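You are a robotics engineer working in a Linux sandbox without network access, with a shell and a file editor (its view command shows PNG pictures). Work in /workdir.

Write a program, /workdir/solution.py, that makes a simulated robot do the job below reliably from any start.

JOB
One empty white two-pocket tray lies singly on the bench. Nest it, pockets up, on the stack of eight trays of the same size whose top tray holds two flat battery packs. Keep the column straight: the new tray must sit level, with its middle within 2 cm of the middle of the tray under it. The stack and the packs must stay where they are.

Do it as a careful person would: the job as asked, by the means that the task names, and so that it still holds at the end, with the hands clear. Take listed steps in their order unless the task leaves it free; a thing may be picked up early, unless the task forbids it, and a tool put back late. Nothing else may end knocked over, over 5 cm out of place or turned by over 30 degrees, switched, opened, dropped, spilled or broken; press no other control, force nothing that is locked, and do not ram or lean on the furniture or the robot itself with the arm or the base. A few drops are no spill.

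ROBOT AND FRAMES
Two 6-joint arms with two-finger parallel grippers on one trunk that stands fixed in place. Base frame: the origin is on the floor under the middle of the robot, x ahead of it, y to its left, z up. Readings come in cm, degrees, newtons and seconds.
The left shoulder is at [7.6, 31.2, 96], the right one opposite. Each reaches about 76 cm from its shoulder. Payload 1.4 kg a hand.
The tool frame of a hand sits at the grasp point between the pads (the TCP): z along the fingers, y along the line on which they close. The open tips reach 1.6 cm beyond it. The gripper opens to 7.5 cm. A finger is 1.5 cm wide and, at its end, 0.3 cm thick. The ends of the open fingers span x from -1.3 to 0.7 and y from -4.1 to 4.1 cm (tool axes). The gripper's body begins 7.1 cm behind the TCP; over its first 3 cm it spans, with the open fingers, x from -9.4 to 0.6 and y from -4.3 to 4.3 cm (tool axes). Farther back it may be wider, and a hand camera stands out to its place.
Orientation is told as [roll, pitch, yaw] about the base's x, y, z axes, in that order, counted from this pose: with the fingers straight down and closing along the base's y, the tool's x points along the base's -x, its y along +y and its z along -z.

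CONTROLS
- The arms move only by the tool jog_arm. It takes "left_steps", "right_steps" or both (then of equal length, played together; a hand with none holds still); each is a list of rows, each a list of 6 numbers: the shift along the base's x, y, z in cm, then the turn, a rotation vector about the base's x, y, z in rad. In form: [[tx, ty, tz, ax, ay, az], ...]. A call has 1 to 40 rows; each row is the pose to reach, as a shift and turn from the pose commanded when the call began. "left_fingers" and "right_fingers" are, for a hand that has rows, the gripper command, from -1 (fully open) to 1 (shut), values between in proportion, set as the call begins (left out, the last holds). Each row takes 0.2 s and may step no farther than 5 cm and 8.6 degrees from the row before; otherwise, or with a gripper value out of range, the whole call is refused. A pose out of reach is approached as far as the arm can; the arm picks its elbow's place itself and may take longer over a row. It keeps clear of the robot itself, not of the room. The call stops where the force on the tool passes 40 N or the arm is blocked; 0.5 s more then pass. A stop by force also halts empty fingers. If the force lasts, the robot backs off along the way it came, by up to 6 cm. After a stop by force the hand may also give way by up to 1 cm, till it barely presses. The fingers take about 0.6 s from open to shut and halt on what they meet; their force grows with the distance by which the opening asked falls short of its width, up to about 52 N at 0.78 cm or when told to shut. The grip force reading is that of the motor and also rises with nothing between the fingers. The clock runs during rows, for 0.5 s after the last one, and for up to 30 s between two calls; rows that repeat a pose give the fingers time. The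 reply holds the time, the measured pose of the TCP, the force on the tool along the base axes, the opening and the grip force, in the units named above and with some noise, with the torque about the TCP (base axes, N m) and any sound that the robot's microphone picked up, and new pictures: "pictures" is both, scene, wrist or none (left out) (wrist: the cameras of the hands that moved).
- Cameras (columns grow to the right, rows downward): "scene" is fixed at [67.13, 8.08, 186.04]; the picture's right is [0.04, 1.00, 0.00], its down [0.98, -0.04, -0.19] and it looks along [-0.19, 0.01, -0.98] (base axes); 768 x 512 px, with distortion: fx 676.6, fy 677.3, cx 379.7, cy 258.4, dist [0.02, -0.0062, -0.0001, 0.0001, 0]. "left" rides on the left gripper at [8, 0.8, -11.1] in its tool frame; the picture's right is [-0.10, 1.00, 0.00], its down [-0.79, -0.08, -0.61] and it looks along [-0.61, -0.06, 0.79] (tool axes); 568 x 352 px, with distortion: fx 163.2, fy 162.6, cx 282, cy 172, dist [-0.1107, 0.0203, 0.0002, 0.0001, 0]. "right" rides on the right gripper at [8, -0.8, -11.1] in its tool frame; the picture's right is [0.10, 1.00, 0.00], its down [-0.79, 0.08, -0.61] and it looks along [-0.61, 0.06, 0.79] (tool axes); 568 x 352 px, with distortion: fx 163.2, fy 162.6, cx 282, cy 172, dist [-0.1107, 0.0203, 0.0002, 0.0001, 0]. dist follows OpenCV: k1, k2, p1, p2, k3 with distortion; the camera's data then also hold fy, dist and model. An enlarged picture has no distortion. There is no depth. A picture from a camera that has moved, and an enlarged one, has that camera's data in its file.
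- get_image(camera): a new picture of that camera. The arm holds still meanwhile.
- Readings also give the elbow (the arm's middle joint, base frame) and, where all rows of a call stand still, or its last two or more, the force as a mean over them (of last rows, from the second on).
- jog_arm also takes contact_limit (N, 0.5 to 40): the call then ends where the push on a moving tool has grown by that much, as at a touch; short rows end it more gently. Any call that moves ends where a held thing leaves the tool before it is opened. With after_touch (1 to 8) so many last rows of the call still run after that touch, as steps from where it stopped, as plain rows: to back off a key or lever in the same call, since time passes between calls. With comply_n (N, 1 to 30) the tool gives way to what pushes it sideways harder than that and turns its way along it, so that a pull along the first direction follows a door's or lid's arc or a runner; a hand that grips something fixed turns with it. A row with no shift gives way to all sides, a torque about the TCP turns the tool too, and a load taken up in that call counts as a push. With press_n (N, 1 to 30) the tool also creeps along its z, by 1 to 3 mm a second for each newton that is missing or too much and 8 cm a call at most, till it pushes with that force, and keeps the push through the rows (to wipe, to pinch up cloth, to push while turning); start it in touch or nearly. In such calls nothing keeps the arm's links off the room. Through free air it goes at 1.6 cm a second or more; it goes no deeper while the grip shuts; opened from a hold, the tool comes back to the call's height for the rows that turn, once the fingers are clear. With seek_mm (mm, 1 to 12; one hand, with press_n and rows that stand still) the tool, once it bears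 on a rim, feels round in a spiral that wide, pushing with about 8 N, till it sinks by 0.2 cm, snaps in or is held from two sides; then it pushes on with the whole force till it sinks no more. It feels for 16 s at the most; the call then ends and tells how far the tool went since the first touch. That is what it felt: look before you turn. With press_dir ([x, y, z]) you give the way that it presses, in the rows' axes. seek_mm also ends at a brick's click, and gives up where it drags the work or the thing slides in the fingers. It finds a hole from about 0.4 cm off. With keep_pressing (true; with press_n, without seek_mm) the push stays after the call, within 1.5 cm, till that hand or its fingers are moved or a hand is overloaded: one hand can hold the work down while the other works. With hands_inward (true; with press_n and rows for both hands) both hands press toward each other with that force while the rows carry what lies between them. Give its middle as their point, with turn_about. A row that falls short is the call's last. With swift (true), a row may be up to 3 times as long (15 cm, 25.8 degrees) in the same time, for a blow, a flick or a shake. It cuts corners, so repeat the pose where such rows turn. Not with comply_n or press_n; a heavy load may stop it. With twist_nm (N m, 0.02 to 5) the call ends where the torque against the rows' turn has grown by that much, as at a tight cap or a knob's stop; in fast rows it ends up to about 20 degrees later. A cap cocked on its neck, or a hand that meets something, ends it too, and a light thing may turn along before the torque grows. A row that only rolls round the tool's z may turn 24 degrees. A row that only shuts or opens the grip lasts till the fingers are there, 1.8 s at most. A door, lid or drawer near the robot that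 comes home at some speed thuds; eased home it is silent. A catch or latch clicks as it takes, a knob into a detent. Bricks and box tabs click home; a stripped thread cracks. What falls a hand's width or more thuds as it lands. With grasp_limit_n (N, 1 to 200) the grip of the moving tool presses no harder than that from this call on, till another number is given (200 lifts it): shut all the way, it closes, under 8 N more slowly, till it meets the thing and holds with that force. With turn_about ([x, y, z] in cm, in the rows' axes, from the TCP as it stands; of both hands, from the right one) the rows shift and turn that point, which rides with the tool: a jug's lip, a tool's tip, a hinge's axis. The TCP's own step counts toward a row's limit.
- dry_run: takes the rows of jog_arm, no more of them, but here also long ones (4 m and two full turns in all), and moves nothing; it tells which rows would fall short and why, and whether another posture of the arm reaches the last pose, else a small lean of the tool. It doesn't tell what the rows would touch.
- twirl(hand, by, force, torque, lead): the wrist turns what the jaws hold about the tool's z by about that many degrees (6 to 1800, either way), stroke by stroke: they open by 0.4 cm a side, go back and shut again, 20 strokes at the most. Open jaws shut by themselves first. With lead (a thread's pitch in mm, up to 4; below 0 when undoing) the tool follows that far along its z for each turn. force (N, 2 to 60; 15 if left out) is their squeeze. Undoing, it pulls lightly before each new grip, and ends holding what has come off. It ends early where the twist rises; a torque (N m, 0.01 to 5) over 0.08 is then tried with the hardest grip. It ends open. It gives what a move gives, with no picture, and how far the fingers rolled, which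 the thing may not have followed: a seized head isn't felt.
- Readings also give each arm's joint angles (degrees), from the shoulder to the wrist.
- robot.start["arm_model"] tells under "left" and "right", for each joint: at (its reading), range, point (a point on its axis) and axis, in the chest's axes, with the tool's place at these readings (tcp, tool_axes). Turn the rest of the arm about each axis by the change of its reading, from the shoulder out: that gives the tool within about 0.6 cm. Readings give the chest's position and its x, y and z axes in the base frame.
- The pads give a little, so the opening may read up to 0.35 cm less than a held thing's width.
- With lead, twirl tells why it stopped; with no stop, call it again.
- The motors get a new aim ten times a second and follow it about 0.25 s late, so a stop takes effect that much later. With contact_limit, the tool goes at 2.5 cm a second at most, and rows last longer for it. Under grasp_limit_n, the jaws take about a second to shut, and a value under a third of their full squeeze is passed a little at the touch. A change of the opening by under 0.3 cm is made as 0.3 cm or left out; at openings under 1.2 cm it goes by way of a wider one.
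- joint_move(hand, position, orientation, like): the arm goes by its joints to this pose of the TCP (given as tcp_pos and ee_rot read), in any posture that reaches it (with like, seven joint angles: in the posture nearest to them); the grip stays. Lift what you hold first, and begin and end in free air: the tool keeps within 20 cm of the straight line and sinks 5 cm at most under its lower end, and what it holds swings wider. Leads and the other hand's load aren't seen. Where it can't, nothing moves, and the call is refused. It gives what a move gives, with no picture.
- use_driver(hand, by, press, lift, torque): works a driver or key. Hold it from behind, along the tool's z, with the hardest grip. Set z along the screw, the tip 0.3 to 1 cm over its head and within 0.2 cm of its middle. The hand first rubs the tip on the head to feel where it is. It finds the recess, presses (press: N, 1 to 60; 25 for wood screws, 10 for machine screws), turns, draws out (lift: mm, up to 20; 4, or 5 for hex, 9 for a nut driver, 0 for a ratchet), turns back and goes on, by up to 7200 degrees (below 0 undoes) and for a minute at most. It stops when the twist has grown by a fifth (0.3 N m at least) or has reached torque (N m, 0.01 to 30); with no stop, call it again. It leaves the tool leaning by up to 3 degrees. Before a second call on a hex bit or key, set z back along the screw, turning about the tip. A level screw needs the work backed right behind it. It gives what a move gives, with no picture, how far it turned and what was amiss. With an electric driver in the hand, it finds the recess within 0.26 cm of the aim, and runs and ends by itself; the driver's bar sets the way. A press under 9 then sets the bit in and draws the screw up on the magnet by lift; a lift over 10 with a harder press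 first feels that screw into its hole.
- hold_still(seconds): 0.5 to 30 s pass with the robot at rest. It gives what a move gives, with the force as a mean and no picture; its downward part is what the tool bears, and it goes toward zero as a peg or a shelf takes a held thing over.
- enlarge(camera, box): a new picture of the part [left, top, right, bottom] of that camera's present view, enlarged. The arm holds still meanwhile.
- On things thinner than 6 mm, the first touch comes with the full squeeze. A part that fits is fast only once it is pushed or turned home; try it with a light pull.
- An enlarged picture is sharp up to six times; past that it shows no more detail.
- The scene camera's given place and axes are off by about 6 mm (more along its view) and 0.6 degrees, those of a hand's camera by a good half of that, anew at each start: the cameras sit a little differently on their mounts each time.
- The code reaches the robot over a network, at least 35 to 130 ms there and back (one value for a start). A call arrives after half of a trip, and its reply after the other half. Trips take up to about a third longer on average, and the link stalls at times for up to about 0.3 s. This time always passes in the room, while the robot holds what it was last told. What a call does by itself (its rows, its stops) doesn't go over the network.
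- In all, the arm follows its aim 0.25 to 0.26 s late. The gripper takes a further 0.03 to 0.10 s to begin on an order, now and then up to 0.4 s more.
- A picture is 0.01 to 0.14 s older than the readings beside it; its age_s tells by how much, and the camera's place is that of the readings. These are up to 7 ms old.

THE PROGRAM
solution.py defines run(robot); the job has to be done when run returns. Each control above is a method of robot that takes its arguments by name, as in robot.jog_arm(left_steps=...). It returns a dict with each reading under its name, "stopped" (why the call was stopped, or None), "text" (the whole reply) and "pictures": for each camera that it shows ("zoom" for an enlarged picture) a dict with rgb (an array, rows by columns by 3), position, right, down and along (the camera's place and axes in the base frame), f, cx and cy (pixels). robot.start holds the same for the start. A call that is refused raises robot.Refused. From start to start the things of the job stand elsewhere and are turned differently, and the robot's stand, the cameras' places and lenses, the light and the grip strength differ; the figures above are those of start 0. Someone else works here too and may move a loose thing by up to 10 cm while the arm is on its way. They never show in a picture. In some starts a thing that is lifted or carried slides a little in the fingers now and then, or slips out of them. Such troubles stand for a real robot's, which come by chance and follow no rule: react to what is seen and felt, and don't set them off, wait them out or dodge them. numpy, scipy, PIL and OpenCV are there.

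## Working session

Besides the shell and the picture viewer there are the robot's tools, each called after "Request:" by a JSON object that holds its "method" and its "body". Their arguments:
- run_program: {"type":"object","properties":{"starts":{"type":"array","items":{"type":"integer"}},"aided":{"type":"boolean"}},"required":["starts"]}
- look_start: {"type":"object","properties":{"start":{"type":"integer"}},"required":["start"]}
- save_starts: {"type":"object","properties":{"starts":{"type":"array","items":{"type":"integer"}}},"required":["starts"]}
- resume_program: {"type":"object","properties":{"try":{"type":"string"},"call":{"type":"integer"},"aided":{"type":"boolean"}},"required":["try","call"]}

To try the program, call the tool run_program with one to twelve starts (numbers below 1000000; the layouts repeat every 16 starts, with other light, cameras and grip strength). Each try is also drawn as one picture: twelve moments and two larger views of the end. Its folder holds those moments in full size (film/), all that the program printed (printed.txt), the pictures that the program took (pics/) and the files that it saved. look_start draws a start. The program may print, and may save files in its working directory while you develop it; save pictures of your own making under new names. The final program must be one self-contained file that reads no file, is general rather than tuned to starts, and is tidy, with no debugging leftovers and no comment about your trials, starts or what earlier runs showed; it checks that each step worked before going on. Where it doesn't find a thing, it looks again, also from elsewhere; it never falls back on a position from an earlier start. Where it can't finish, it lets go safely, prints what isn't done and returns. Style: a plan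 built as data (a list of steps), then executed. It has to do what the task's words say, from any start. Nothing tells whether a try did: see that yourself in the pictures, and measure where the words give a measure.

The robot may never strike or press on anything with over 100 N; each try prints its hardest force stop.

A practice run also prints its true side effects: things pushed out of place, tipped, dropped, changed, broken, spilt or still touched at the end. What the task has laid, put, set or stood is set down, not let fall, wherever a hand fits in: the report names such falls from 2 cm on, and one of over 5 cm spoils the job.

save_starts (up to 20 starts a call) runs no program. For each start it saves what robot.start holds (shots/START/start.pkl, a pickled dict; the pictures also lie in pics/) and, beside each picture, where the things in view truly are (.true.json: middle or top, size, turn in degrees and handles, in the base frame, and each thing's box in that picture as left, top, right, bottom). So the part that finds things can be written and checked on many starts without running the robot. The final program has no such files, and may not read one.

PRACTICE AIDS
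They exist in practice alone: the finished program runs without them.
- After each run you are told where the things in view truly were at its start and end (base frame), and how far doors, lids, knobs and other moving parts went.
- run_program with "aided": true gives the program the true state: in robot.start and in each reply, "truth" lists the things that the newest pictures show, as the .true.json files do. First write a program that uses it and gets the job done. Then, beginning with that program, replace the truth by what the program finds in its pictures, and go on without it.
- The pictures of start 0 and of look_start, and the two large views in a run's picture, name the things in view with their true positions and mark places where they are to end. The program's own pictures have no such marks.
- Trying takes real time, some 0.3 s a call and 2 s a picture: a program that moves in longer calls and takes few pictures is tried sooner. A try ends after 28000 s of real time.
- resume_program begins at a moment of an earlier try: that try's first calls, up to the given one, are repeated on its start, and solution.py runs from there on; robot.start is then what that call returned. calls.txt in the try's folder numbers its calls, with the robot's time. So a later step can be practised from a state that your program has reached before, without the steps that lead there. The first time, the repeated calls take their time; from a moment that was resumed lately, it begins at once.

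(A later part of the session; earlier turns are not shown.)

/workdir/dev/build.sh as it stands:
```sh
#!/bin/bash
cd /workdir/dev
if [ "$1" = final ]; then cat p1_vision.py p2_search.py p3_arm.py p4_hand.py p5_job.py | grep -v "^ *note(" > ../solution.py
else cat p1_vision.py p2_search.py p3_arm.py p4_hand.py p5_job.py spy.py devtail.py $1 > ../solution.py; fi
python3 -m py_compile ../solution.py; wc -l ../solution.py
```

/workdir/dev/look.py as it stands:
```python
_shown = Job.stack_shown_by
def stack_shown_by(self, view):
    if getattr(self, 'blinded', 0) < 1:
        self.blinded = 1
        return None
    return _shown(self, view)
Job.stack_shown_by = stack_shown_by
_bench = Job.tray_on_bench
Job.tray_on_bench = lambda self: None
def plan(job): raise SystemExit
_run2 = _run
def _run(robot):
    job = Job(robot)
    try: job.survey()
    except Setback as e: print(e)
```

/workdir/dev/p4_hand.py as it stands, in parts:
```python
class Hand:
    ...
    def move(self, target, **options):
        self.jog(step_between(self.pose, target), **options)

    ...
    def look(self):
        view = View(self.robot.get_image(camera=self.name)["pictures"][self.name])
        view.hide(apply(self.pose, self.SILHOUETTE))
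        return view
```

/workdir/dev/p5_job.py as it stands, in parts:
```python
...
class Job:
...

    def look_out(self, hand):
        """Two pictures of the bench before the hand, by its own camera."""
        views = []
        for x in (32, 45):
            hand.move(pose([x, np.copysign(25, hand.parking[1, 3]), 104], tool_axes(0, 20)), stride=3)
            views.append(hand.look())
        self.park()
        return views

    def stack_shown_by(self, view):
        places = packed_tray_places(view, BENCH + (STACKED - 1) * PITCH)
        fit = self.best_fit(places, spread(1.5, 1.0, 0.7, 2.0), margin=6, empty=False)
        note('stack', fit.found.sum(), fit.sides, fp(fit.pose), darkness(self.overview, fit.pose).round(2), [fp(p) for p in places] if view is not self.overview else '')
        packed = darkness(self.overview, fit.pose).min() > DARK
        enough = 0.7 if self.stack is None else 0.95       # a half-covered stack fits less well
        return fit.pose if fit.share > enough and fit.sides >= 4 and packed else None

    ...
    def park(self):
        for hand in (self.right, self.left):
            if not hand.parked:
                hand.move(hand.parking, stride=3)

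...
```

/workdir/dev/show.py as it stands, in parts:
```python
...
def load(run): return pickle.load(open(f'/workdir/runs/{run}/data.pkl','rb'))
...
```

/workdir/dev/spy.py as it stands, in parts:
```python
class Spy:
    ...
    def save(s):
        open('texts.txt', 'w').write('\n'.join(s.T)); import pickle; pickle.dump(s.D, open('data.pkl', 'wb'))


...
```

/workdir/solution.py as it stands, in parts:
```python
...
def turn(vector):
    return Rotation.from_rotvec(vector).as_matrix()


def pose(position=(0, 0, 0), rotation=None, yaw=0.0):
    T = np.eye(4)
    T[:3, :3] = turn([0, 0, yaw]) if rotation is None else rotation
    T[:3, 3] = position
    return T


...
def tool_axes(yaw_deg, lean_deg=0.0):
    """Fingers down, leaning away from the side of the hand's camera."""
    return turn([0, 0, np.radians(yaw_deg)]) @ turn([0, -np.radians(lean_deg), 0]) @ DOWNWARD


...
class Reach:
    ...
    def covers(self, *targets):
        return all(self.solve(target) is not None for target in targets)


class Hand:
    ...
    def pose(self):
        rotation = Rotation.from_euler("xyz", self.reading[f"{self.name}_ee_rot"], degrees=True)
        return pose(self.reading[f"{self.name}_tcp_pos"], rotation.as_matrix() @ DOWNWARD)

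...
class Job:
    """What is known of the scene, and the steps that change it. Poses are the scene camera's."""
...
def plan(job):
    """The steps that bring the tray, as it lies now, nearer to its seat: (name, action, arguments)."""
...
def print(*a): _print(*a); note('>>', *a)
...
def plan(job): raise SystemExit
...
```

Request:
{"method": "run_program", "body": {"starts": [2,11,4,9], "aided": true}}

```text
start 2: the program ran to its end; ended at 27 s after 20 calls; force stops 0; side effects: none; picture: runs/023_start2/film.png
truly, at the start (base frame, cm): side tray middle [52.0, 21.0, 76.8], turned -90.0 degrees; left tray middle [50.4, -23.7, 85.9], turned -92.0 degrees; plain battery pack middle [39.6, -22.2, 85.7], turned -92.0 degrees; laid tape strip middle [43.4, -27.5, 86.0], turned -92.0 degrees; lead of pack b one zero two middle [45.7, -29.8, 85.6], turned to -0.8 degrees (shut 0.0, open 90.0); battery tray middle [50.4, -23.7, 84.6], turned -92.0 degrees; battery tray middle [50.3, -23.7, 83.3], turned -92.0 degrees; battery tray middle [50.4, -23.7, 82.0], turned -92.0 degrees; battery tray middle [50.3, -23.7, 80.7], turned -92.0 degrees; battery tray middle [50.2, -23.7, 79.4], turned -91.0 degrees; plain battery pack middle [56.0, -24.3, 85.7], turned -92.0 degrees; battery tray middle [50.1, -23.7, 78.1], turned -92.0 degrees; battery tray middle [50.2, -23.7, 76.8], turned -92.0 degrees; laid tape strip middle [59.8, -29.6, 86.0], turned -92.0 degrees; lead of pack b one zero one middle [62.0, -31.9, 85.6], turned to -0.8 degrees (shut 0.0, open 90.0)
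truly, at the end (base frame, cm): side tray middle [52.0, 21.0, 76.8], turned -90.0 degrees; left tray middle [50.4, -23.7, 85.9], turned -92.0 degrees; laid tape strip middle [43.4, -27.5, 86.0], turned -92.0 degrees; plain battery pack middle [39.6, -22.2, 85.7], turned -92.0 degrees; lead of pack b one zero two middle [45.7, -29.8, 85.6], turned to -0.8 degrees (shut 0.0, open 90.0); battery tray middle [50.4, -23.7, 84.6], turned -92.0 degrees; battery tray middle [50.3, -23.7, 83.3], turned -92.0 degrees; battery tray middle [50.4, -23.7, 82.0], turned -92.0 degrees; battery tray middle [50.3, -23.7, 80.7], turned -92.0 degrees; battery tray middle [50.2, -23.7, 79.4], turned -91.0 degrees; battery tray middle [50.1, -23.7, 78.1], turned -92.0 degrees; plain battery pack middle [56.0, -24.3, 85.7], turned -92.0 degrees; battery tray middle [50.2, -23.7, 76.8], turned -92.0 degrees; large tray middle [52.9, -53.1, 79.5], turned -88.0 degrees; laid tape strip middle [59.8, -29.6, 86.0], turned -92.0 degrees; large battery tray middle [52.8, -53.0, 78.1], turned -87.0 degrees
truly, parts that move: lead of pack b one zero two turns from 0 (shut) to 90 (open) degrees: -0.8 at the start, -0.8 to -0.8 on the way, -0.8 at the end; lead of pack b one zero one turns from 0 (shut) to 90 (open) degrees: -0.8 at the start, -0.8 to -0.8 on the way, -0.8 at the end

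start 11: the program ran to its end; ended at 15 s after 12 calls; force stops 0; side effects: none; picture: runs/023_start11/film.png
truly, at the start (base frame, cm): side tray middle [57.9, 20.5, 76.8], turned -90.0 degrees; left tray middle [65.4, -18.7, 85.9], turned -92.0 degrees; plain battery pack middle [54.6, -17.1, 85.7], turned -92.0 degrees; laid tape strip middle [58.4, -22.5, 86.0], turned -92.0 degrees; lead of pack b one zero two middle [60.7, -24.8, 85.6], turned to -0.8 degrees (shut 0.0, open 90.0); battery tray middle [65.4, -18.7, 84.6], turned -92.0 degrees; battery tray middle [65.3, -18.7, 83.3], turned -92.0 degrees; battery tray middle [65.4, -18.7, 82.0], turned -92.0 degrees; battery tray middle [65.3, -18.7, 80.7], turned -92.0 degrees
truly, at the end (base frame, cm): side tray middle [57.9, 20.5, 76.8], turned -90.0 degrees; left tray middle [65.4, -18.7, 85.9], turned -92.0 degrees; plain battery pack middle [54.6, -17.1, 85.7], turned -92.0 degrees; laid tape strip middle [58.4, -22.5, 86.0], turned -92.0 degrees; lead of pack b one zero two middle [60.7, -24.8, 85.6], turned to -0.8 degrees (shut 0.0, open 90.0)
truly, parts that move: lead of pack b one zero two turns from 0 (shut) to 90 (open) degrees: -0.8 at the start, -0.8 to -0.8 on the way, -0.8 at the end; lead of pack b one zero one turns from 0 (shut) to 90 (open) degrees: -0.8 at the start, -0.8 to -0.8 on the way, -0.8 at the end
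the stack with the two packs was not found

start 4: the program ran to its end; ended at 14 s after 12 calls; force stops 0; side effects: none; picture: runs/023_start4/film.png
truly, at the start (base frame, cm): side tray middle [48.4, 33.9, 76.8], turned -90.0 degrees; left tray middle [55.4, -18.7, 85.9], turned -92.0 degrees; plain battery pack middle [44.6, -17.1, 85.7], turned -92.0 degrees; laid tape strip middle [48.4, -22.5, 86.0], turned -92.0 degrees; lead of pack b one zero two middle [50.7, -24.8, 85.6], turned to -0.8 degrees (shut 0.0, open 90.0); battery tray middle [55.4, -18.7, 84.6], turned -92.0 degrees; battery tray middle [55.3, -18.7, 83.3], turned -92.0 degrees; battery tray middle [55.4, -18.7, 82.0], turned -92.0 degrees; battery tray middle [55.3, -18.7, 80.7], turned -92.0 degrees; battery tray middle [55.2, -18.7, 79.4], turned -91.0 degrees; battery tray middle [55.2, -18.7, 78.1], turned -92.0 degrees; battery tray middle [55.2, -18.7, 76.8], turned -92.0 degrees; plain battery pack middle [61.0, -19.3, 85.7], turned -92.0 degrees; laid tape strip middle [64.8, -24.6, 86.0], turned -92.0 degrees
truly, at the end (base frame, cm): side tray middle [48.4, 33.9, 76.8], turned -90.0 degrees; left tray middle [55.4, -18.7, 85.9], turned -92.0 degrees; laid tape strip middle [48.4, -22.5, 86.0], turned -92.0 degrees; plain battery pack middle [44.6, -17.1, 85.7], turned -92.0 degrees; lead of pack b one zero two middle [50.7, -24.8, 85.6], turned to -0.8 degrees (shut 0.0, open 90.0); battery tray middle [55.4, -18.7, 84.6], turned -92.0 degrees; battery tray middle [55.3, -18.7, 83.3], turned -92.0 degrees; battery tray middle [55.4, -18.7, 82.0], turned -92.0 degrees; large tray middle [57.9, -48.1, 79.5], turned -88.0 degrees; battery tray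 middle [55.3, -18.7, 80.7], turned -92.0 degrees; large battery tray middle [57.8, -48.0, 78.1], turned -87.0 degrees; battery tray middle [55.2, -18.7, 79.4], turned -91.0 degrees; large battery tray middle [57.7, -48.0, 76.8], turned -87.0 degrees; battery tray middle [55.2, -18.7, 78.1], turned -92.0 degrees
truly, parts that move: lead of pack b one zero two turns from 0 (shut) to 90 (open) degrees: -0.8 at the start, -0.8 to -0.8 on the way, -0.8 at the end; lead of pack b one zero one turns from 0 (shut) to 90 (open) degrees: -0.8 at the start, -0.8 to -0.8 on the way, -0.8 at the end
the stack with the two packs was not found

start 9: the program ran to its end; ended at 13 s after 11 calls; force stops 0; side effects: none; picture: runs/023_start9/film.png
truly, at the start (base frame, cm): side tray middle [53.5, 15.6, 76.8], turned -90.0 degrees; left tray middle [60.4, -23.7, 85.9], turned -92.0 degrees; plain battery pack middle [49.6, -22.2, 85.7], turned -92.0 degrees; laid tape strip middle [53.4, -27.5, 86.0], turned -92.0 degrees; lead of pack b one zero two middle [55.7, -29.8, 85.6], turned to -0.8 degrees (shut 0.0, open 90.0); battery tray middle [60.4, -23.7, 84.6], turned -92.0 degrees; battery tray middle [60.3, -23.7, 83.3], turned -92.0 degrees; battery tray middle [60.4, -23.7, 82.0], turned -92.0 degrees; battery tray middle [60.3, -23.7, 80.7], turned -92.0 degrees; battery tray middle [60.2, -23.7, 79.4], turned -91.0 degrees; battery tray middle [60.1, -23.7, 78.1], turned -92.0 degrees; battery tray middle [60.2, -23.7, 76.8], turned -92.0 degrees; plain battery pack middle [66.0, -24.3, 85.7], turned -92.0 degrees; laid tape strip middle [69.8, -29.6, 86.0], turned -92.0 degrees
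truly, at the end (base frame, cm): side tray middle [53.5, 15.6, 76.8], turned -90.0 degrees; left tray middle [60.4, -23.7, 85.9], turned -92.0 degrees; plain battery pack middle [49.6, -22.2, 85.7], turned -92.0 degrees; laid tape strip middle [53.4, -27.5, 86.0], turned -92.0 degrees; lead of pack b one zero two middle [55.7, -29.8, 85.6], turned to -0.8 degrees (shut 0.0, open 90.0); battery tray middle [60.4, -23.7, 84.6], turned -92.0 degrees; battery tray middle [60.3, -23.7, 83.3], turned -92.0 degrees
truly, parts that move: lead of pack b one zero two turns from 0 (shut) to 90 (open) degrees: -0.8 at the start, -0.8 to -0.8 on the way, -0.8 at the end; lead of pack b one zero one turns from 0 (shut) to 90 (open) degrees: -0.8 at the start, -0.8 to -0.8 on the way, -0.8 at the end
the stack with the two packs was not found
```

```bash
cd /workdir && for s in 2 11 4 9; do echo == $s; grep -v "^  m" runs/023_start$s/notes.txt | cut -c1-420; done; ls runs/023_start4/pics; python3 -c "
from PIL import Image
import glob
fs=[f for s in (4,11) for f in sorted(glob.glob(f'runs/023_start{s}/pics/*right.png'))[1:]]
im=Image.new('RGB',(568*2,352*2))
for i,f in enumerate(fs): im.paste(Image.open(f),(568*(i%2),352*(i//2)))
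im.save('pics/lookout_right.png')"
```

```text
== 2
stack 14 4 36.07 -30.25 87.76 -1.37 -0.82 -91.60 [0.41 0.36] ['42.00 -49.50 85.10 0.00 0.00 -90.00', '36.50 -28.50 85.10 0.00 0.00 -87.00', '46.50 -43.50 85.10 0.00 0.00 -90.00', '46.00 1.00 85.10 0.00 0.00 87.00']
stack 46 5 50.04 -24.43 84.50 -0.02 0.66 -1.27 [0.12 0.17] ['51.50 -29.00 85.10 0.00 0.00 84.00', '48.50 -26.00 85.10 0.00 0.00 0.00', '47.50 -30.00 85.10 0.00 0.00 0.00', '54.50 -26.00 85.10 0.00 0.00 0.00']
at stack 1.0 5 0.00 0.00 -1.30 0.00 -0.00 0.00 [0.12 0.17]
at stack 0.46 3 0.20 23.47 -3.88 -29.91 -5.80 1.49 [0.02 0.03]
lookout [(15, np.float64(0.65), 2, '52.97 17.43 76.53 1.52 -1.08 -86.77'), (20, np.float64(0.77), 2, '55.60 18.72 69.80 -2.35 6.16 -85.29'), (17, np.float64(1.0), 3, '55.92 21.33 79.66 -0.82 -5.26 2.56'), (14, np.float64(0.64), 2, '52.18 17.04 78.66 3.40 -3.97 -87.11'), (22, np.float64(1.0), 3, '55.50 20.99 78.45 0.50 -6.75 2.73'), (14, np.float64(0.64), 2, '65.16 21.46 79.56 0.09 -6.71 2.65'), (22, np.float64(1.0), 
truth [52.0, 21.0, 76.8] 0 [76.0, 77.7]
== 11
stack 3 1 45.65 -56.70 84.41 0.17 -0.19 -88.73 [0.01 0.  ] ['52.00 -63.00 85.10 0.00 0.00 84.00', '49.00 -79.50 85.10 0.00 0.00 75.00', '45.50 -64.50 85.10 0.00 0.00 -78.00', '45.00 -58.50 85.10 0.00 0.00 -87.00']
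stack 16 2 60.05 -22.67 85.11 0.13 0.12 87.67 [0.01 0.15] ['52.50 -22.00 85.10 0.00 0.00 87.00', '56.00 -39.50 85.10 0.00 0.00 -75.00', '60.00 -57.50 85.10 0.00 0.00 -78.00', '58.50 -22.50 85.10 0.00 0.00 84.00']
>> the stack with the two packs was not found
== 4
stack 7 1 48.90 -74.56 83.89 -0.41 -0.22 -87.84 [0. 0.] ['48.50 -67.50 85.10 0.00 0.00 -84.00', '49.00 -77.00 85.10 0.00 0.00 -90.00', '49.50 -61.50 85.10 0.00 0.00 87.00', '48.50 -71.50 85.10 0.00 0.00 87.00']
stack 21 4 52.10 -22.93 86.89 0.12 1.30 -91.72 [0.2  0.11] ['50.50 -24.00 85.10 0.00 0.00 -87.00', '51.00 -28.00 85.10 0.00 0.00 -87.00', '52.50 -46.00 85.10 0.00 0.00 -87.00', '55.00 -27.50 85.10 0.00 0.00 0.00']
>> the stack with the two packs was not found
== 9
stack 8 2 47.49 -72.32 85.98 0.21 0.17 89.02 [0.03 0.39] ['43.50 -73.00 85.10 0.00 0.00 87.00', '52.50 -64.50 85.10 0.00 0.00 -78.00', '43.50 -80.00 85.10 0.00 0.00 -90.00', '43.50 -69.00 85.10 0.00 0.00 84.00']
stack 20 3 44.69 -24.07 85.53 -0.08 -0.51 -2.08 [0.15 0.07] ['47.50 -27.50 85.10 0.00 0.00 0.00', '47.50 -31.50 85.10 0.00 0.00 0.00', '52.50 -47.00 85.10 0.00 0.00 -87.00', '51.00 -29.50 85.10 0.00 0.00 87.00']
>> the stack with the two packs was not found
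000_left.json
000_left.png
000_right.json
000_right.png
000_scene.json
000_scene.png
003_scene.json
003_scene.png
005_right.json
005_right.png
007_right.json
007_right.png
010_zoom.json
010_zoom.png
011_zoom.json
011_zoom.png
012_zoom.json
012_zoom.png
013_zoom.json
013_zoom.png
```

View /workdir/pics/lookout_right.png

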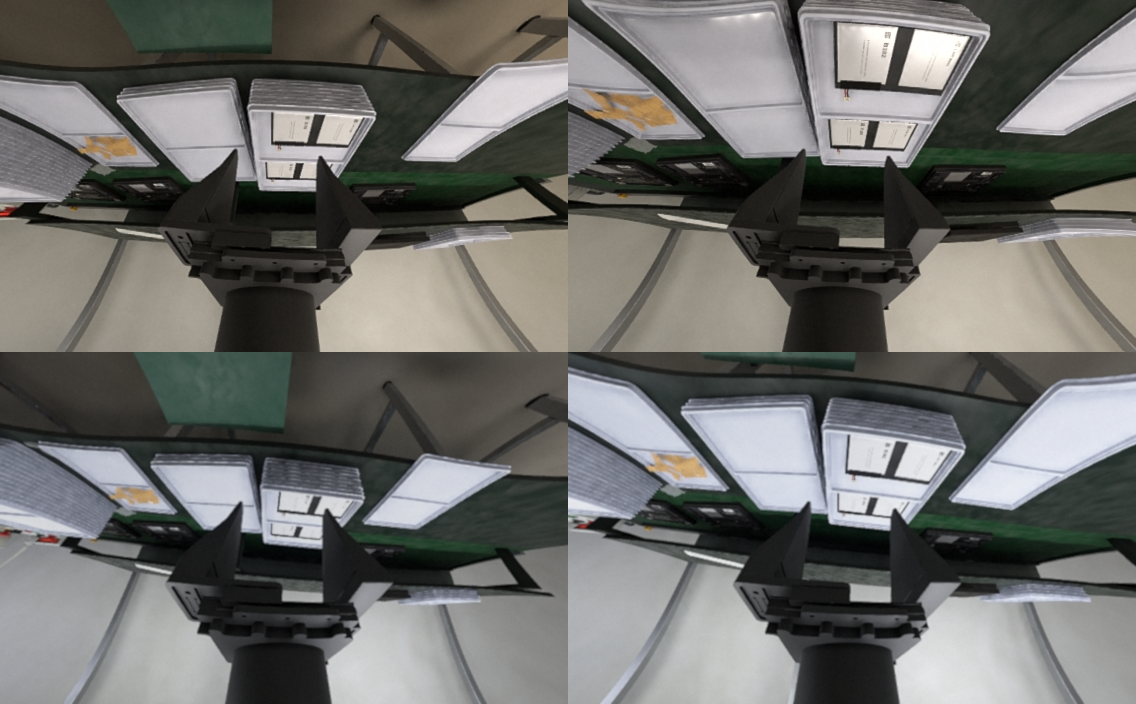

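```bash
cd /workdir && cat > dev/t8.py <<'E'
import sys,pickle,json,glob
sys.path.insert(0,'/workdir')
from solution import *
class R: pass
r=R(); r.start=pickle.load(open('/workdir/shots/0/start.pkl','rb'))
j=Job(r)
for x in (45,50,55):
  for z in (100,104,108):
    out=[]
    for yaw,roll,lean in ((90,0,20),(90,15,0),(90,25,0),(90,35,0),(0,0,30),(0,0,40)):
        Rm=turn([0,-np.radians(roll),0])@tool_axes(yaw,lean)
        Rl=turn([0,-np.radians(roll),0])@tool_axes(-yaw,lean)
        out.append(((yaw,roll,lean),[int(j.right.reach.covers(pose([x,y,z],Rm))) for y in (-20,-30)],[int(j.left.reach.covers(pose([x,-y,z],Rl))) for y in (-20,-30)]))
    print(x,z,out)
E
python3 dev/t8.py
```

```text
45 100 [((90, 0, 20), [1, 0], [1, 0]), ((90, 15, 0), [1, 1], [1, 1]), ((90, 25, 0), [1, 1], [1, 1]), ((90, 35, 0), [1, 1], [1, 1]), ((0, 0, 30), [1, 1], [1, 1]), ((0, 0, 40), [1, 1], [1, 1])]
45 104 [((90, 0, 20), [0, 0], [0, 0]), ((90, 15, 0), [1, 1], [1, 1]), ((90, 25, 0), [1, 1], [1, 1]), ((90, 35, 0), [1, 1], [1, 1]), ((0, 0, 30), [1, 1], [1, 1]), ((0, 0, 40), [1, 1], [1, 1])]
45 108 [((90, 0, 20), [0, 0], [0, 0]), ((90, 15, 0), [0, 0], [0, 0]), ((90, 25, 0), [1, 1], [1, 1]), ((90, 35, 0), [1, 1], [1, 1]), ((0, 0, 30), [1, 1], [1, 1]), ((0, 0, 40), [1, 1], [1, 1])]
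50 100 [((90, 0, 20), [0, 0], [0, 0]), ((90, 15, 0), [1, 1], [1, 1]), ((90, 25, 0), [1, 1], [1, 1]), ((90, 35, 0), [1, 1], [1, 1]), ((0, 0, 30), [1, 1], [1, 1]), ((0, 0, 40), [1, 1], [1, 1])]
50 104 [((90, 0, 20), [0, 0], [0, 0]), ((90, 15, 0), [0, 1], [0, 1]), ((90, 25, 0), [1, 1], [1, 1]), ((90, 35, 0), [1, 1], [1, 1]), ((0, 0, 30), [1, 1], [1, 1]), ((0, 0, 40), [1, 1], [1, 1])]
50 108 [((90, 0, 20), [0, 0], [0, 0]), ((90, 15, 0), [0, 0], [0, 0]), ((90, 25, 0), [1, 1], [1, 1]), ((90, 35, 0), [1, 1], [1, 1]), ((0, 0, 30), [1, 1], [1, 1]), ((0, 0, 40), [1, 1], [1, 1])]
55 100 [((90, 0, 20), [0, 0], [0, 0]), ((90, 15, 0), [0, 1], [0, 1]), ((90, 25, 0), [1, 1], [1, 1]), ((90, 35, 0), [1, 1], [1, 1]), ((0, 0, 30), [1, 1], [1, 1]), ((0, 0, 40), [1, 1], [1, 1])]
55 104 [((90, 0, 20), [0, 0], [0, 0]), ((90, 15, 0), [0, 0], [0, 0]), ((90, 25, 0), [1, 1], [1, 1]), ((90, 35, 0), [1, 1], [1, 1]), ((0, 0, 30), [1, 1], [1, 1]), ((0, 0, 40), [1, 1], [1, 1])]
55 108 [((90, 0, 20), [0, 0], [0, 0]), ((90, 15, 0), [0, 0], [0, 0]), ((90, 25, 0), [0, 1], [0, 1]), ((90, 35, 0), [1, 1], [1, 1]), ((0, 0, 30), [0, 0], [0, 0]), ((0, 0, 40), [1, 1], [1, 1])]
```

```bash
cd /workdir/dev && python3 - <<'E'
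p=open('p5_job.py').read()
old=p[p.index('    def look_out('):p.index('    def stack_shown_by(')]
new='''    def look_out(self, hand):
        """Two pictures of the bench before the hand, by its own camera."""
        side, views = np.sign(hand.parking[1, 3]), []
        axes = turn([0, -np.radians(28), 0]) @ tool_axes(-90 * side)
        for y in (30, 18):
            hand.move(pose([45, side * y, 108], axes), stride=3)
            views.append(hand.look())
        self.park()
        return views

'''
p=p.replace(old,new)
open('p5_job.py','w').write(p)
E
./build.sh look.py
```

```text
986 ../solution.py
```

Request:
{"method": "run_program", "body": {"starts": [2,11,4,9], "aided": true}}

```text
start 2: the program ran to its end; ended at 33 s after 18 calls; force stops 0; side effects: none; picture: runs/024_start2/film.png
truly, at the start (base frame, cm): side tray middle [52.0, 21.0, 76.8], turned -90.0 degrees; left tray middle [50.4, -23.7, 85.9], turned -92.0 degrees; plain battery pack middle [39.6, -22.2, 85.7], turned -92.0 degrees; laid tape strip middle [43.4, -27.5, 86.0], turned -92.0 degrees; lead of pack b one zero two middle [45.7, -29.8, 85.6], turned to -0.8 degrees (shut 0.0, open 90.0); battery tray middle [50.4, -23.7, 84.6], turned -92.0 degrees; battery tray middle [50.3, -23.7, 83.3], turned -92.0 degrees; battery tray middle [50.4, -23.7, 82.0], turned -92.0 degrees; battery tray middle [50.3, -23.7, 80.7], turned -92.0 degrees; battery tray middle [50.2, -23.7, 79.4], turned -91.0 degrees; plain battery pack middle [56.0, -24.3, 85.7], turned -92.0 degrees; battery tray middle [50.1, -23.7, 78.1], turned -92.0 degrees; battery tray middle [50.2, -23.7, 76.8], turned -92.0 degrees; laid tape strip middle [59.8, -29.6, 86.0], turned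 -92.0 degrees; lead of pack b one zero one middle [62.0, -31.9, 85.6], turned to -0.8 degrees (shut 0.0, open 90.0)
truly, at the end (base frame, cm): side tray middle [52.0, 21.0, 76.8], turned -90.0 degrees; left tray middle [50.4, -23.7, 85.9], turned -92.0 degrees; laid tape strip middle [43.4, -27.5, 86.0], turned -92.0 degrees; plain battery pack middle [39.6, -22.2, 85.7], turned -92.0 degrees; lead of pack b one zero two middle [45.7, -29.8, 85.6], turned to -0.8 degrees (shut 0.0, open 90.0); battery tray middle [50.4, -23.7, 84.6], turned -92.0 degrees; battery tray middle [50.3, -23.7, 83.3], turned -92.0 degrees; battery tray middle [50.4, -23.7, 82.0], turned -92.0 degrees; battery tray middle [50.3, -23.7, 80.7], turned -92.0 degrees; battery tray middle [50.2, -23.7, 79.4], turned -91.0 degrees; battery tray middle [50.1, -23.7, 78.1], turned -92.0 degrees; plain battery pack middle [56.0, -24.3, 85.7], turned -92.0 degrees; battery tray middle [50.2, -23.7, 76.8], turned -92.0 degrees; large tray middle [52.9, -53.1, 79.5], turned -88.0 degrees; laid tape strip middle [59.8, -29.6, 86.0], turned -92.0 degrees; large battery tray middle [52.8, -53.0, 78.1], turned -87.0 degrees
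truly, parts that move: lead of pack b one zero two turns from 0 (shut) to 90 (open) degrees: -0.8 at the start, -0.8 to -0.8 on the way, -0.8 at the end; lead of pack b one zero one turns from 0 (shut) to 90 (open) degrees: -0.8 at the start, -0.8 to -0.8 on the way, -0.8 at the end

start 11: the program ran to its end; ended at 37 s after 21 calls; force stops 0; side effects: none; picture: runs/024_start11/film.png
truly, at the start (base frame, cm): side tray middle [57.9, 20.5, 76.8], turned -90.0 degrees; left tray middle [65.4, -18.7, 85.9], turned -92.0 degrees; plain battery pack middle [54.6, -17.1, 85.7], turned -92.0 degrees; laid tape strip middle [58.4, -22.5, 86.0], turned -92.0 degrees; lead of pack b one zero two middle [60.7, -24.8, 85.6], turned to -0.8 degrees (shut 0.0, open 90.0); battery tray middle [65.4, -18.7, 84.6], turned -92.0 degrees; battery tray middle [65.3, -18.7, 83.3], turned -92.0 degrees; battery tray middle [65.4, -18.7, 82.0], turned -92.0 degrees; battery tray middle [65.3, -18.7, 80.7], turned -92.0 degrees
truly, at the end (base frame, cm): side tray middle [57.9, 20.5, 76.8], turned -90.0 degrees; left tray middle [65.4, -18.7, 85.9], turned -92.0 degrees; plain battery pack middle [54.6, -17.1, 85.7], turned -92.0 degrees; laid tape strip middle [58.4, -22.5, 86.0], turned -92.0 degrees; lead of pack b one zero two middle [60.7, -24.8, 85.6], turned to -0.8 degrees (shut 0.0, open 90.0)
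truly, parts that move: lead of pack b one zero two turns from 0 (shut) to 90 (open) degrees: -0.8 at the start, -0.8 to -0.8 on the way, -0.8 at the end; lead of pack b one zero one turns from 0 (shut) to 90 (open) degrees: -0.8 at the start, -0.8 to -0.8 on the way, -0.8 at the end

start 4: the program ran to its end; ended at 36 s after 21 calls; force stops 0; side effects: none; picture: runs/024_start4/film.png
truly, at the start (base frame, cm): side tray middle [48.4, 33.9, 76.8], turned -90.0 degrees; left tray middle [55.4, -18.7, 85.9], turned -92.0 degrees; plain battery pack middle [44.6, -17.1, 85.7], turned -92.0 degrees; laid tape strip middle [48.4, -22.5, 86.0], turned -92.0 degrees; lead of pack b one zero two middle [50.7, -24.8, 85.6], turned to -0.8 degrees (shut 0.0, open 90.0); battery tray middle [55.4, -18.7, 84.6], turned -92.0 degrees; battery tray middle [55.3, -18.7, 83.3], turned -92.0 degrees; battery tray middle [55.4, -18.7, 82.0], turned -92.0 degrees; battery tray middle [55.3, -18.7, 80.7], turned -92.0 degrees; battery tray middle [55.2, -18.7, 79.4], turned -91.0 degrees; battery tray middle [55.2, -18.7, 78.1], turned -92.0 degrees; battery tray middle [55.2, -18.7, 76.8], turned -92.0 degrees; plain battery pack middle [61.0, -19.3, 85.7], turned -92.0 degrees; laid tape strip middle [64.8, -24.6, 86.0], turned -92.0 degrees
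truly, at the end (base frame, cm): side tray middle [48.4, 33.9, 76.8], turned -90.0 degrees; left tray middle [55.4, -18.7, 85.9], turned -92.0 degrees; laid tape strip middle [48.4, -22.5, 86.0], turned -92.0 degrees; plain battery pack middle [44.6, -17.1, 85.7], turned -92.0 degrees; lead of pack b one zero two middle [50.7, -24.8, 85.6], turned to -0.8 degrees (shut 0.0, open 90.0); battery tray middle [55.4, -18.7, 84.6], turned -92.0 degrees; battery tray middle [55.3, -18.7, 83.3], turned -92.0 degrees; battery tray middle [55.4, -18.7, 82.0], turned -92.0 degrees; large tray middle [57.9, -48.1, 79.5], turned -88.0 degrees; battery tray middle [55.3, -18.7, 80.7], turned -92.0 degrees; large battery tray middle [57.8, -48.0, 78.1], turned -87.0 degrees; battery tray middle [55.2, -18.7, 79.4], turned -91.0 degrees; large battery tray middle [57.7, -48.0, 76.8], turned -87.0 degrees
truly, parts that move: lead of pack b one zero two turns from 0 (shut) to 90 (open) degrees: -0.8 at the start, -0.8 to -0.8 on the way, -0.8 at the end; lead of pack b one zero one turns from 0 (shut) to 90 (open) degrees: -0.8 at the start, -0.8 to -0.8 on the way, -0.8 at the end

start 9: the program ran to its end; ended at 33 s after 18 calls; force stops 0; side effects: none; picture: runs/024_start9/film.png
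truly, at the start (base frame, cm): side tray middle [53.5, 15.6, 76.8], turned -90.0 degrees; left tray middle [60.4, -23.7, 85.9], turned -92.0 degrees; plain battery pack middle [49.6, -22.2, 85.7], turned -92.0 degrees; laid tape strip middle [53.4, -27.5, 86.0], turned -92.0 degrees; lead of pack b one zero two middle [55.7, -29.8, 85.6], turned to -0.8 degrees (shut 0.0, open 90.0); battery tray middle [60.4, -23.7, 84.6], turned -92.0 degrees; battery tray middle [60.3, -23.7, 83.3], turned -92.0 degrees; battery tray middle [60.4, -23.7, 82.0], turned -92.0 degrees; battery tray middle [60.3, -23.7, 80.7], turned -92.0 degrees; battery tray middle [60.2, -23.7, 79.4], turned -91.0 degrees; battery tray middle [60.1, -23.7, 78.1], turned -92.0 degrees; battery tray middle [60.2, -23.7, 76.8], turned -92.0 degrees; plain battery pack middle [66.0, -24.3, 85.7], turned -92.0 degrees; laid tape strip middle [69.8, -29.6, 86.0], turned -92.0 degrees
truly, at the end (base frame, cm): side tray middle [53.5, 15.6, 76.8], turned -90.0 degrees; left tray middle [60.4, -23.7, 85.9], turned -92.0 degrees; plain battery pack middle [49.6, -22.2, 85.7], turned -92.0 degrees; laid tape strip middle [53.4, -27.5, 86.0], turned -92.0 degrees; lead of pack b one zero two middle [55.7, -29.8, 85.6], turned to -0.8 degrees (shut 0.0, open 90.0); battery tray middle [60.4, -23.7, 84.6], turned -92.0 degrees; battery tray middle [60.3, -23.7, 83.3], turned -92.0 degrees
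truly, parts that move: lead of pack b one zero two turns from 0 (shut) to 90 (open) degrees: -0.8 at the start, -0.8 to -0.8 on the way, -0.8 at the end; lead of pack b one zero one turns from 0 (shut) to 90 (open) degrees: -0.8 at the start, -0.8 to -0.8 on the way, -0.8 at the end
```

```bash
cd /workdir && for s in 2 11 4 9; do echo == $s; grep -v "^  m" runs/024_start$s/notes.txt | sed 's/np.float64//g' | cut -c1-520; done
```

```text
== 2
stack 46 5 50.04 -24.43 84.49 -0.02 0.66 -1.27 [0.12 0.17] ['51.00 -33.00 85.10 0.00 0.00 0.00', '51.00 -29.00 85.10 0.00 0.00 -6.00', '47.00 -33.00 85.10 0.00 0.00 -3.00', '55.00 -32.00 85.10 0.00 0.00 15.00']
at stack 1.0 5 -0.00 0.00 -1.30 0.00 0.00 -0.00 [0.12 0.17]
at stack 0.37 3 0.55 23.39 -4.10 -29.88 -5.98 1.28 [0.01 0.03]
lookout [(23, (1.0), 3, '55.56 20.69 79.92 -1.98 -1.99 1.82'), (22, (1.0), 3, '55.52 20.66 79.60 -1.61 -3.49 1.98'), (15, (0.75), 2, '63.43 16.19 76.53 -1.93 -1.46 -88.52'), (23, (1.0), 3, '55.59 20.72 80.16 -2.04 -0.85 1.70'), (34, (1.0), 4, '54.67 18.45 78.53 -3.57 -5.86 2.37'), (34, (1.0), 4, '54.68 18.45 78.55 -3.52 -5.68 2.38'), (34, (1.0), 4, '54.66 18.46 78.51 -3.61 -6.02 2.36'), (34, (1.0), 4, '54.70 18.45 78.58 -3.49 -5.47 2.39')]
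truth [52.0, 21.0, 76.8] 0 [76.0, 77.7]
== 11
stack 6 2 63.75 -28.67 85.15 -0.14 0.48 11.70 [0.02 0.11] ['61.00 -30.50 85.10 0.00 0.00 15.00', '58.00 -34.00 85.10 0.00 0.00 0.00', '63.50 -34.00 85.10 0.00 0.00 0.00', '65.00 -29.00 85.10 0.00 0.00 15.00']
stack 46 5 64.43 -18.90 84.25 0.45 0.10 -2.30 [0.11 0.16] ['60.00 -21.00 85.10 0.00 0.00 0.00', '64.00 -21.00 85.10 0.00 0.00 0.00', '59.50 -25.00 85.10 0.00 0.00 -90.00', '55.00 -21.00 85.10 0.00 0.00 0.00']
at stack 1.0 5 0.00 -0.02 -1.33 -0.04 -0.03 0.01 [0.11 0.16]
at stack 0.39 4 -8.40 25.03 -10.12 -8.35 -1.19 0.71 [0.01 0.  ]
lookout [(22, (1.0), 3, '58.61 19.17 78.29 -1.10 -1.72 -1.10'), (15, (0.75), 2, '65.25 14.44 76.20 -1.34 -0.68 -91.41'), (22, (1.0), 3, '58.57 19.20 78.57 -1.22 -0.75 -1.22'), (22, (1.0), 3, '58.63 19.14 78.10 -1.06 -2.41 -1.00'), (36, (1.0), 4, '58.35 18.23 77.45 -2.01 -1.86 -0.90'), (36, (1.0), 4, '58.35 18.23 77.44 -2.03 -1.90 -0.90'), (36, (1.0), 4, '58.35 18.23 77.45 -1.99 -1.81 -0.90'), (36, (1.0), 4, '58.34 18.23 77.43 -2.05 -1.94 -0.91')]
truth [57.9, 20.5, 76.8] 0 [76.0, 77.7]
== 4
stack 17 4 55.50 -32.77 84.27 0.36 0.17 -1.78 [0.1  0.06] ['55.50 -34.00 85.10 0.00 0.00 0.00', '55.50 -29.50 85.10 0.00 0.00 0.00', '59.50 -30.00 85.10 0.00 0.00 -90.00', '51.50 -34.00 85.10 0.00 0.00 0.00']
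stack 46 5 55.90 -19.12 84.38 0.21 -0.16 -1.64 [0.14 0.15] ['56.00 -18.50 85.10 0.00 0.00 0.00', '56.50 -22.50 85.10 0.00 0.00 6.00', '52.00 -18.50 85.10 0.00 0.00 0.00', '60.50 -23.00 85.10 0.00 0.00 -90.00']
at stack 1.0 5 -0.00 0.00 -1.30 0.00 -0.01 0.00 [0.14 0.15]
at stack 0.41 2 2.10 21.87 -3.16 -34.17 -5.89 -1.09 [0. 0.]
lookout [(38, (1.0), 4, '50.36 32.98 77.54 -0.92 -3.81 0.96'), (38, (1.0), 4, '50.37 32.98 77.54 -0.90 -3.76 0.95'), (38, (1.0), 4, '50.36 32.99 77.53 -0.93 -3.88 0.96'), (38, (1.0), 4, '50.37 32.98 77.54 -0.89 -3.70 0.95'), (21, (1.0), 3, '49.86 31.54 76.84 -2.15 -2.14 0.82'), (21, (1.0), 3, '49.86 31.53 76.98 -0.65 -2.05 0.82'), (21, (1.0), 3, '49.69 31.51 76.68 -2.05 -3.91 1.07'), (21, (1.0), 3, '49.78 31.53 76.79 -1.77 -2.98 0.93')]
truth [48.4, 33.9, 76.8] 0 [76.0, 77.7]
== 9
stack 46 5 60.84 -24.66 85.61 -0.16 0.31 -2.19 [0.13 0.15] ['57.50 -33.50 85.10 0.00 0.00 0.00', '53.50 -33.50 85.10 0.00 0.00 0.00', '57.50 -29.50 85.10 0.00 0.00 0.00', '53.50 -29.50 85.10 0.00 0.00 0.00']
at stack 1.0 5 0.00 -0.00 -1.30 -0.01 0.02 -0.00 [0.13 0.15]
at stack 0.35 4 -0.21 15.68 -4.44 -28.20 -0.42 1.88 [0. 0.]
lookout [(19, (1.0), 3, '54.61 14.11 77.50 -3.45 -0.79 2.32'), (19, (1.0), 3, '54.60 14.04 77.23 -3.28 -2.09 2.66'), (13, (0.87), 2, '59.41 9.93 77.39 -2.54 -3.03 -87.76'), (19, (1.0), 3, '54.62 14.19 77.88 -3.98 0.76 1.93'), (28, (1.0), 4, '53.46 13.37 76.49 -4.47 0.14 2.58'), (28, (1.0), 4, '53.44 13.37 76.41 -4.60 -0.31 2.56'), (28, (1.0), 4, '53.54 13.38 76.79 -4.44 1.75 2.60'), (29, (1.0), 4, '53.39 13.37 76.23 -4.49 -1.39 2.57')]
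truth [53.5, 15.6, 76.8] 0 [76.0, 77.7]
```

```bash
cd /workdir && ./dev/build.sh final && cat > dev/t10.py <<'E'
import sys,pickle,json,glob
sys.path.insert(0,'/workdir')
from solution import *
class R: pass
r=R(); r.start=pickle.load(open('/workdir/shots/0/start.pkl','rb'))
j=Job(r)
for sx,sy in eval(sys.argv[1]):
  j.stack=pose([sx,sy,85.1],yaw=np.radians(-2))
  for yaw in (0,):
    print('stack',sx,sy,'yaw',yaw)
    for x in range(36,84,4):
        row=''
        for y in range(4,50,4):
            j.tray=pose([x,y,76],yaw=np.radians(yaw))
            if y-12.75<sy+12.75 and abs(x-sx)<34: row+=' .'; continue
            try:
                p=plan(j); row+=' '+p[0][2][0].name[0].upper()
            except Setback as e: row+=' x' if 'lies' in str(e) else ' h'
        print(f'  {x:3d}',row)
E
(python3 dev/t10.py "[(50.4,-18.7),(55.4,-18.7),(66.9,-18.7)]" > /tmp/a.txt & python3 dev/t10.py "[(50.4,-23.7),(60.4,-23.7),(60.4,-18.7)]" > /tmp/b.txt; wait); paste /tmp/a.txt /tmp/b.txt
```

```text
917 ../solution.py
stack 50.4 -18.7 yaw 0	stack 50.4 -23.7 yaw 0
   36  . R R R R R L L L L x x	   36  R R R R R R L L L L x x
   40  . R R R R R L L L L x x	   40  R R R R R R L L L L x x
   44  . R R R R L L L L L L x	   44  R R R R R L L L L L L x
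   48  . L R R R L L L L L L x	   48  L R R R R L L L L L L x
   52  . L L R L L L L L L L x	   52  L R R R L L L L L L L x
   56  . L L L L L L L L L L L	   56  L R R L L L L L L L L L
   60  . L L L L L L L L L L L	   60  L R L L L L L L L L L L
   64  . L L L L L L L L L L L	   64  L L L L L L L L L L L L
   68  . L L L L L L L L L L L	   68  L L L L L L L L L L L L
   72  . L L L L L L L L L L L	   72  L L L L L L L L L L L L
   76  . x x x x x x x x x x x	   76  x x x x x x x x x x x x
   80  . x x x x x x x x x x x	   80  x x x x x x x x x x x x
stack 55.4 -18.7 yaw 0	stack 60.4 -23.7 yaw 0
   36  . R R R R R L L L L x x	   36  R R R R R R L L L L x x
   40  . R R R R R L L L L x x	   40  R R R R R R L L L L x x
   44  . R R R R L L L L L L x	   44  R R R R R L L L L L L x
   48  . R R R R L L L L L L x	   48  R R R R R L L L L L L x
   52  . L R R L L L L L L L x	   52  R R R R L L L L L L L x
   56  . L L L L L L L L L L L	   56  R R R L L L L L L L L L
   60  . L L L L L L L L L L L	   60  L L L L L L L L L L L L
   64  . L L L L L L L L L L L	   64  L L L L L L L L L L L L
   68  . L L L L L L L L L L L	   68  L L L L L L L L L L L L
   72  . L L L L L L L L L L L	   72  L L L L L L L L L L L L
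   76  . x x x x x x x x x x x	   76  x x x x x x x x x x x x
   80  . x x x x x x x x x x x	   80  x x x x x x x x x x x x
stack 66.9 -18.7 yaw 0	stack 60.4 -18.7 yaw 0
   36  . R R R R R L L L L L L	   36  . R R R R R L L L L L L
   40  . R R R R R L L L L L L	   40  . R R R R R L L L L L L
   44  . R R R R L L L L L L L	   44  . R R R R L L L L L L L
   48  . R R R R L L L L L L L	   48  . R R R R L L L L L L L
   52  . R R R L L L L L L L L	   52  . R R R L L L L L L L L
   56  . R R L L L L L L L L L	   56  . R R L L L L L L L L L
   60  . L L L L L L L L L L L	   60  . L L L L L L L L L L L
   64  . L L L L L L L L L L L	   64  . L L L L L L L L L L L
   68  . L L L L L L L L L L L	   68  . L L L L L L L L L L L
   72  . L L L L L L L L L L L	   72  . L L L L L L L L L L L
   76  . x x x x x x x x x x x	   76  . x x x x x x x x x x x
   80  . x x x x x x x x x x x	   80  . x x x x x x x x x x x
```

```bash
cd /workdir && for d in runs/0*; do [ -f $d/notes.txt ] && { echo -n "$d: "; grep -E "^truth|no longer" $d/notes.txt | sed 's/truth //; s/\[[0-9.]*, [0-9.]*\]$//; s/>> Could not//' | cut -c1-40 | tr '\n' '|'; echo; }; done | grep "reach for\|pinch its" | cut -c1-260
```

```text
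runs/013_start0: [60.7, 27.2, 76.8] 0 |[50.4, 11.3, 76.8] -2 | reach for the tray: the tray is no long|[55.7, 9.9, 76.8] -2 |[50.1, 10.9, 76.8] -2 |[50.6, 11.1, 76.8] -2 |[55.4, -18.8, 87.3] -2 |
runs/016_start1: [66.0, 25.6, 76.8] 0 |[55.3, 11.4, 76.8] -2 | reach for the tray: the tray is no long|[61.0, 18.8, 76.8] -2 |[54.9, 11.2, 76.8] -2 |[60.2, -18.8, 87.3] -2 |
runs/016_start11: [57.9, 20.5, 76.8] 0 |[58.2, 11.2, 76.8] -2 | reach for the tray: the tray is no long|[67.9, 9.8, 76.8] -2 |[57.7, 11.4, 76.8] -1 | pinch its rim: the tray is no longer wh|[58.2, 11.4, 76.8] -1 | pinch its rim: the tray is no longer wh|[58.1,
runs/016_start7: [55.1, 18.2, 76.8] 0 |[51.2, 11.0, 76.8] -2 | reach for the tray: the tray is no long|[58.4, 7.8, 76.8] -2 |[54.2, 10.9, 76.8] -1 |[51.2, 11.1, 76.8] -2 |[51.7, 11.1, 76.8] -2 |[55.2, -18.7, 87.3] -2 |
runs/017_start12: [46.0, 29.3, 76.8] 0 | reach for the tray: the tray is no long|[47.2, 23.7, 76.8] -1 |[44.7, 11.2, 76.8] -2 |[50.2, -18.7, 87.3] -2 |
runs/017_start8: [63.4, 19.3, 76.8] 0 | reach for the tray: the tray is no long|[62.6, 25.7, 76.8] -1 |[54.9, 11.1, 76.8] -2 |[60.5, -18.6, 87.3] -2 |
runs/019_start10: [50.6, 17.8, 76.8] 0 | reach for the tray: the tray is no long|[51.1, 8.9, 76.8] -1 |[56.2, -15.7, 87.6] 5 |[55.2, -18.8, 87.3] -2 |
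runs/019_start5: [44.7, 19.7, 76.8] 0 |[46.8, -1.8, 84.3] -2 |[46.8, -0.3, 83.7] -1 | reach for the tray: the tray is no long|[46.8, -0.3, 83.7] -1 | reach for the tray: the tray is no long|[46.8, -0.3, 83.7] -1 | reach for the tray: the tray is no long|[46.8,
runs/019_start9: [53.5, 15.6, 76.8] 0 |[58.2, -1.9, 82.6] -2 | reach for the tray: the tray is no long|[58.2, -1.9, 82.6] -2 | reach for the tray: the tray is no long|[58.2, -1.9, 82.6] -2 | reach for the tray: the tray is no long|[58.2, -1.9, 82.6] -2 | reach
runs/020_start15: [68.5, 27.7, 76.8] 0 |[56.6, 11.4, 76.8] -2 | reach for the tray: the tray is no long|[61.3, 8.6, 76.8] -1 |[55.9, 10.9, 76.8] -2 |[56.3, 1.6, 83.0] -2 |[56.2, 10.3, 76.8] -3 |[60.2, -18.8, 87.3] -2 |
```

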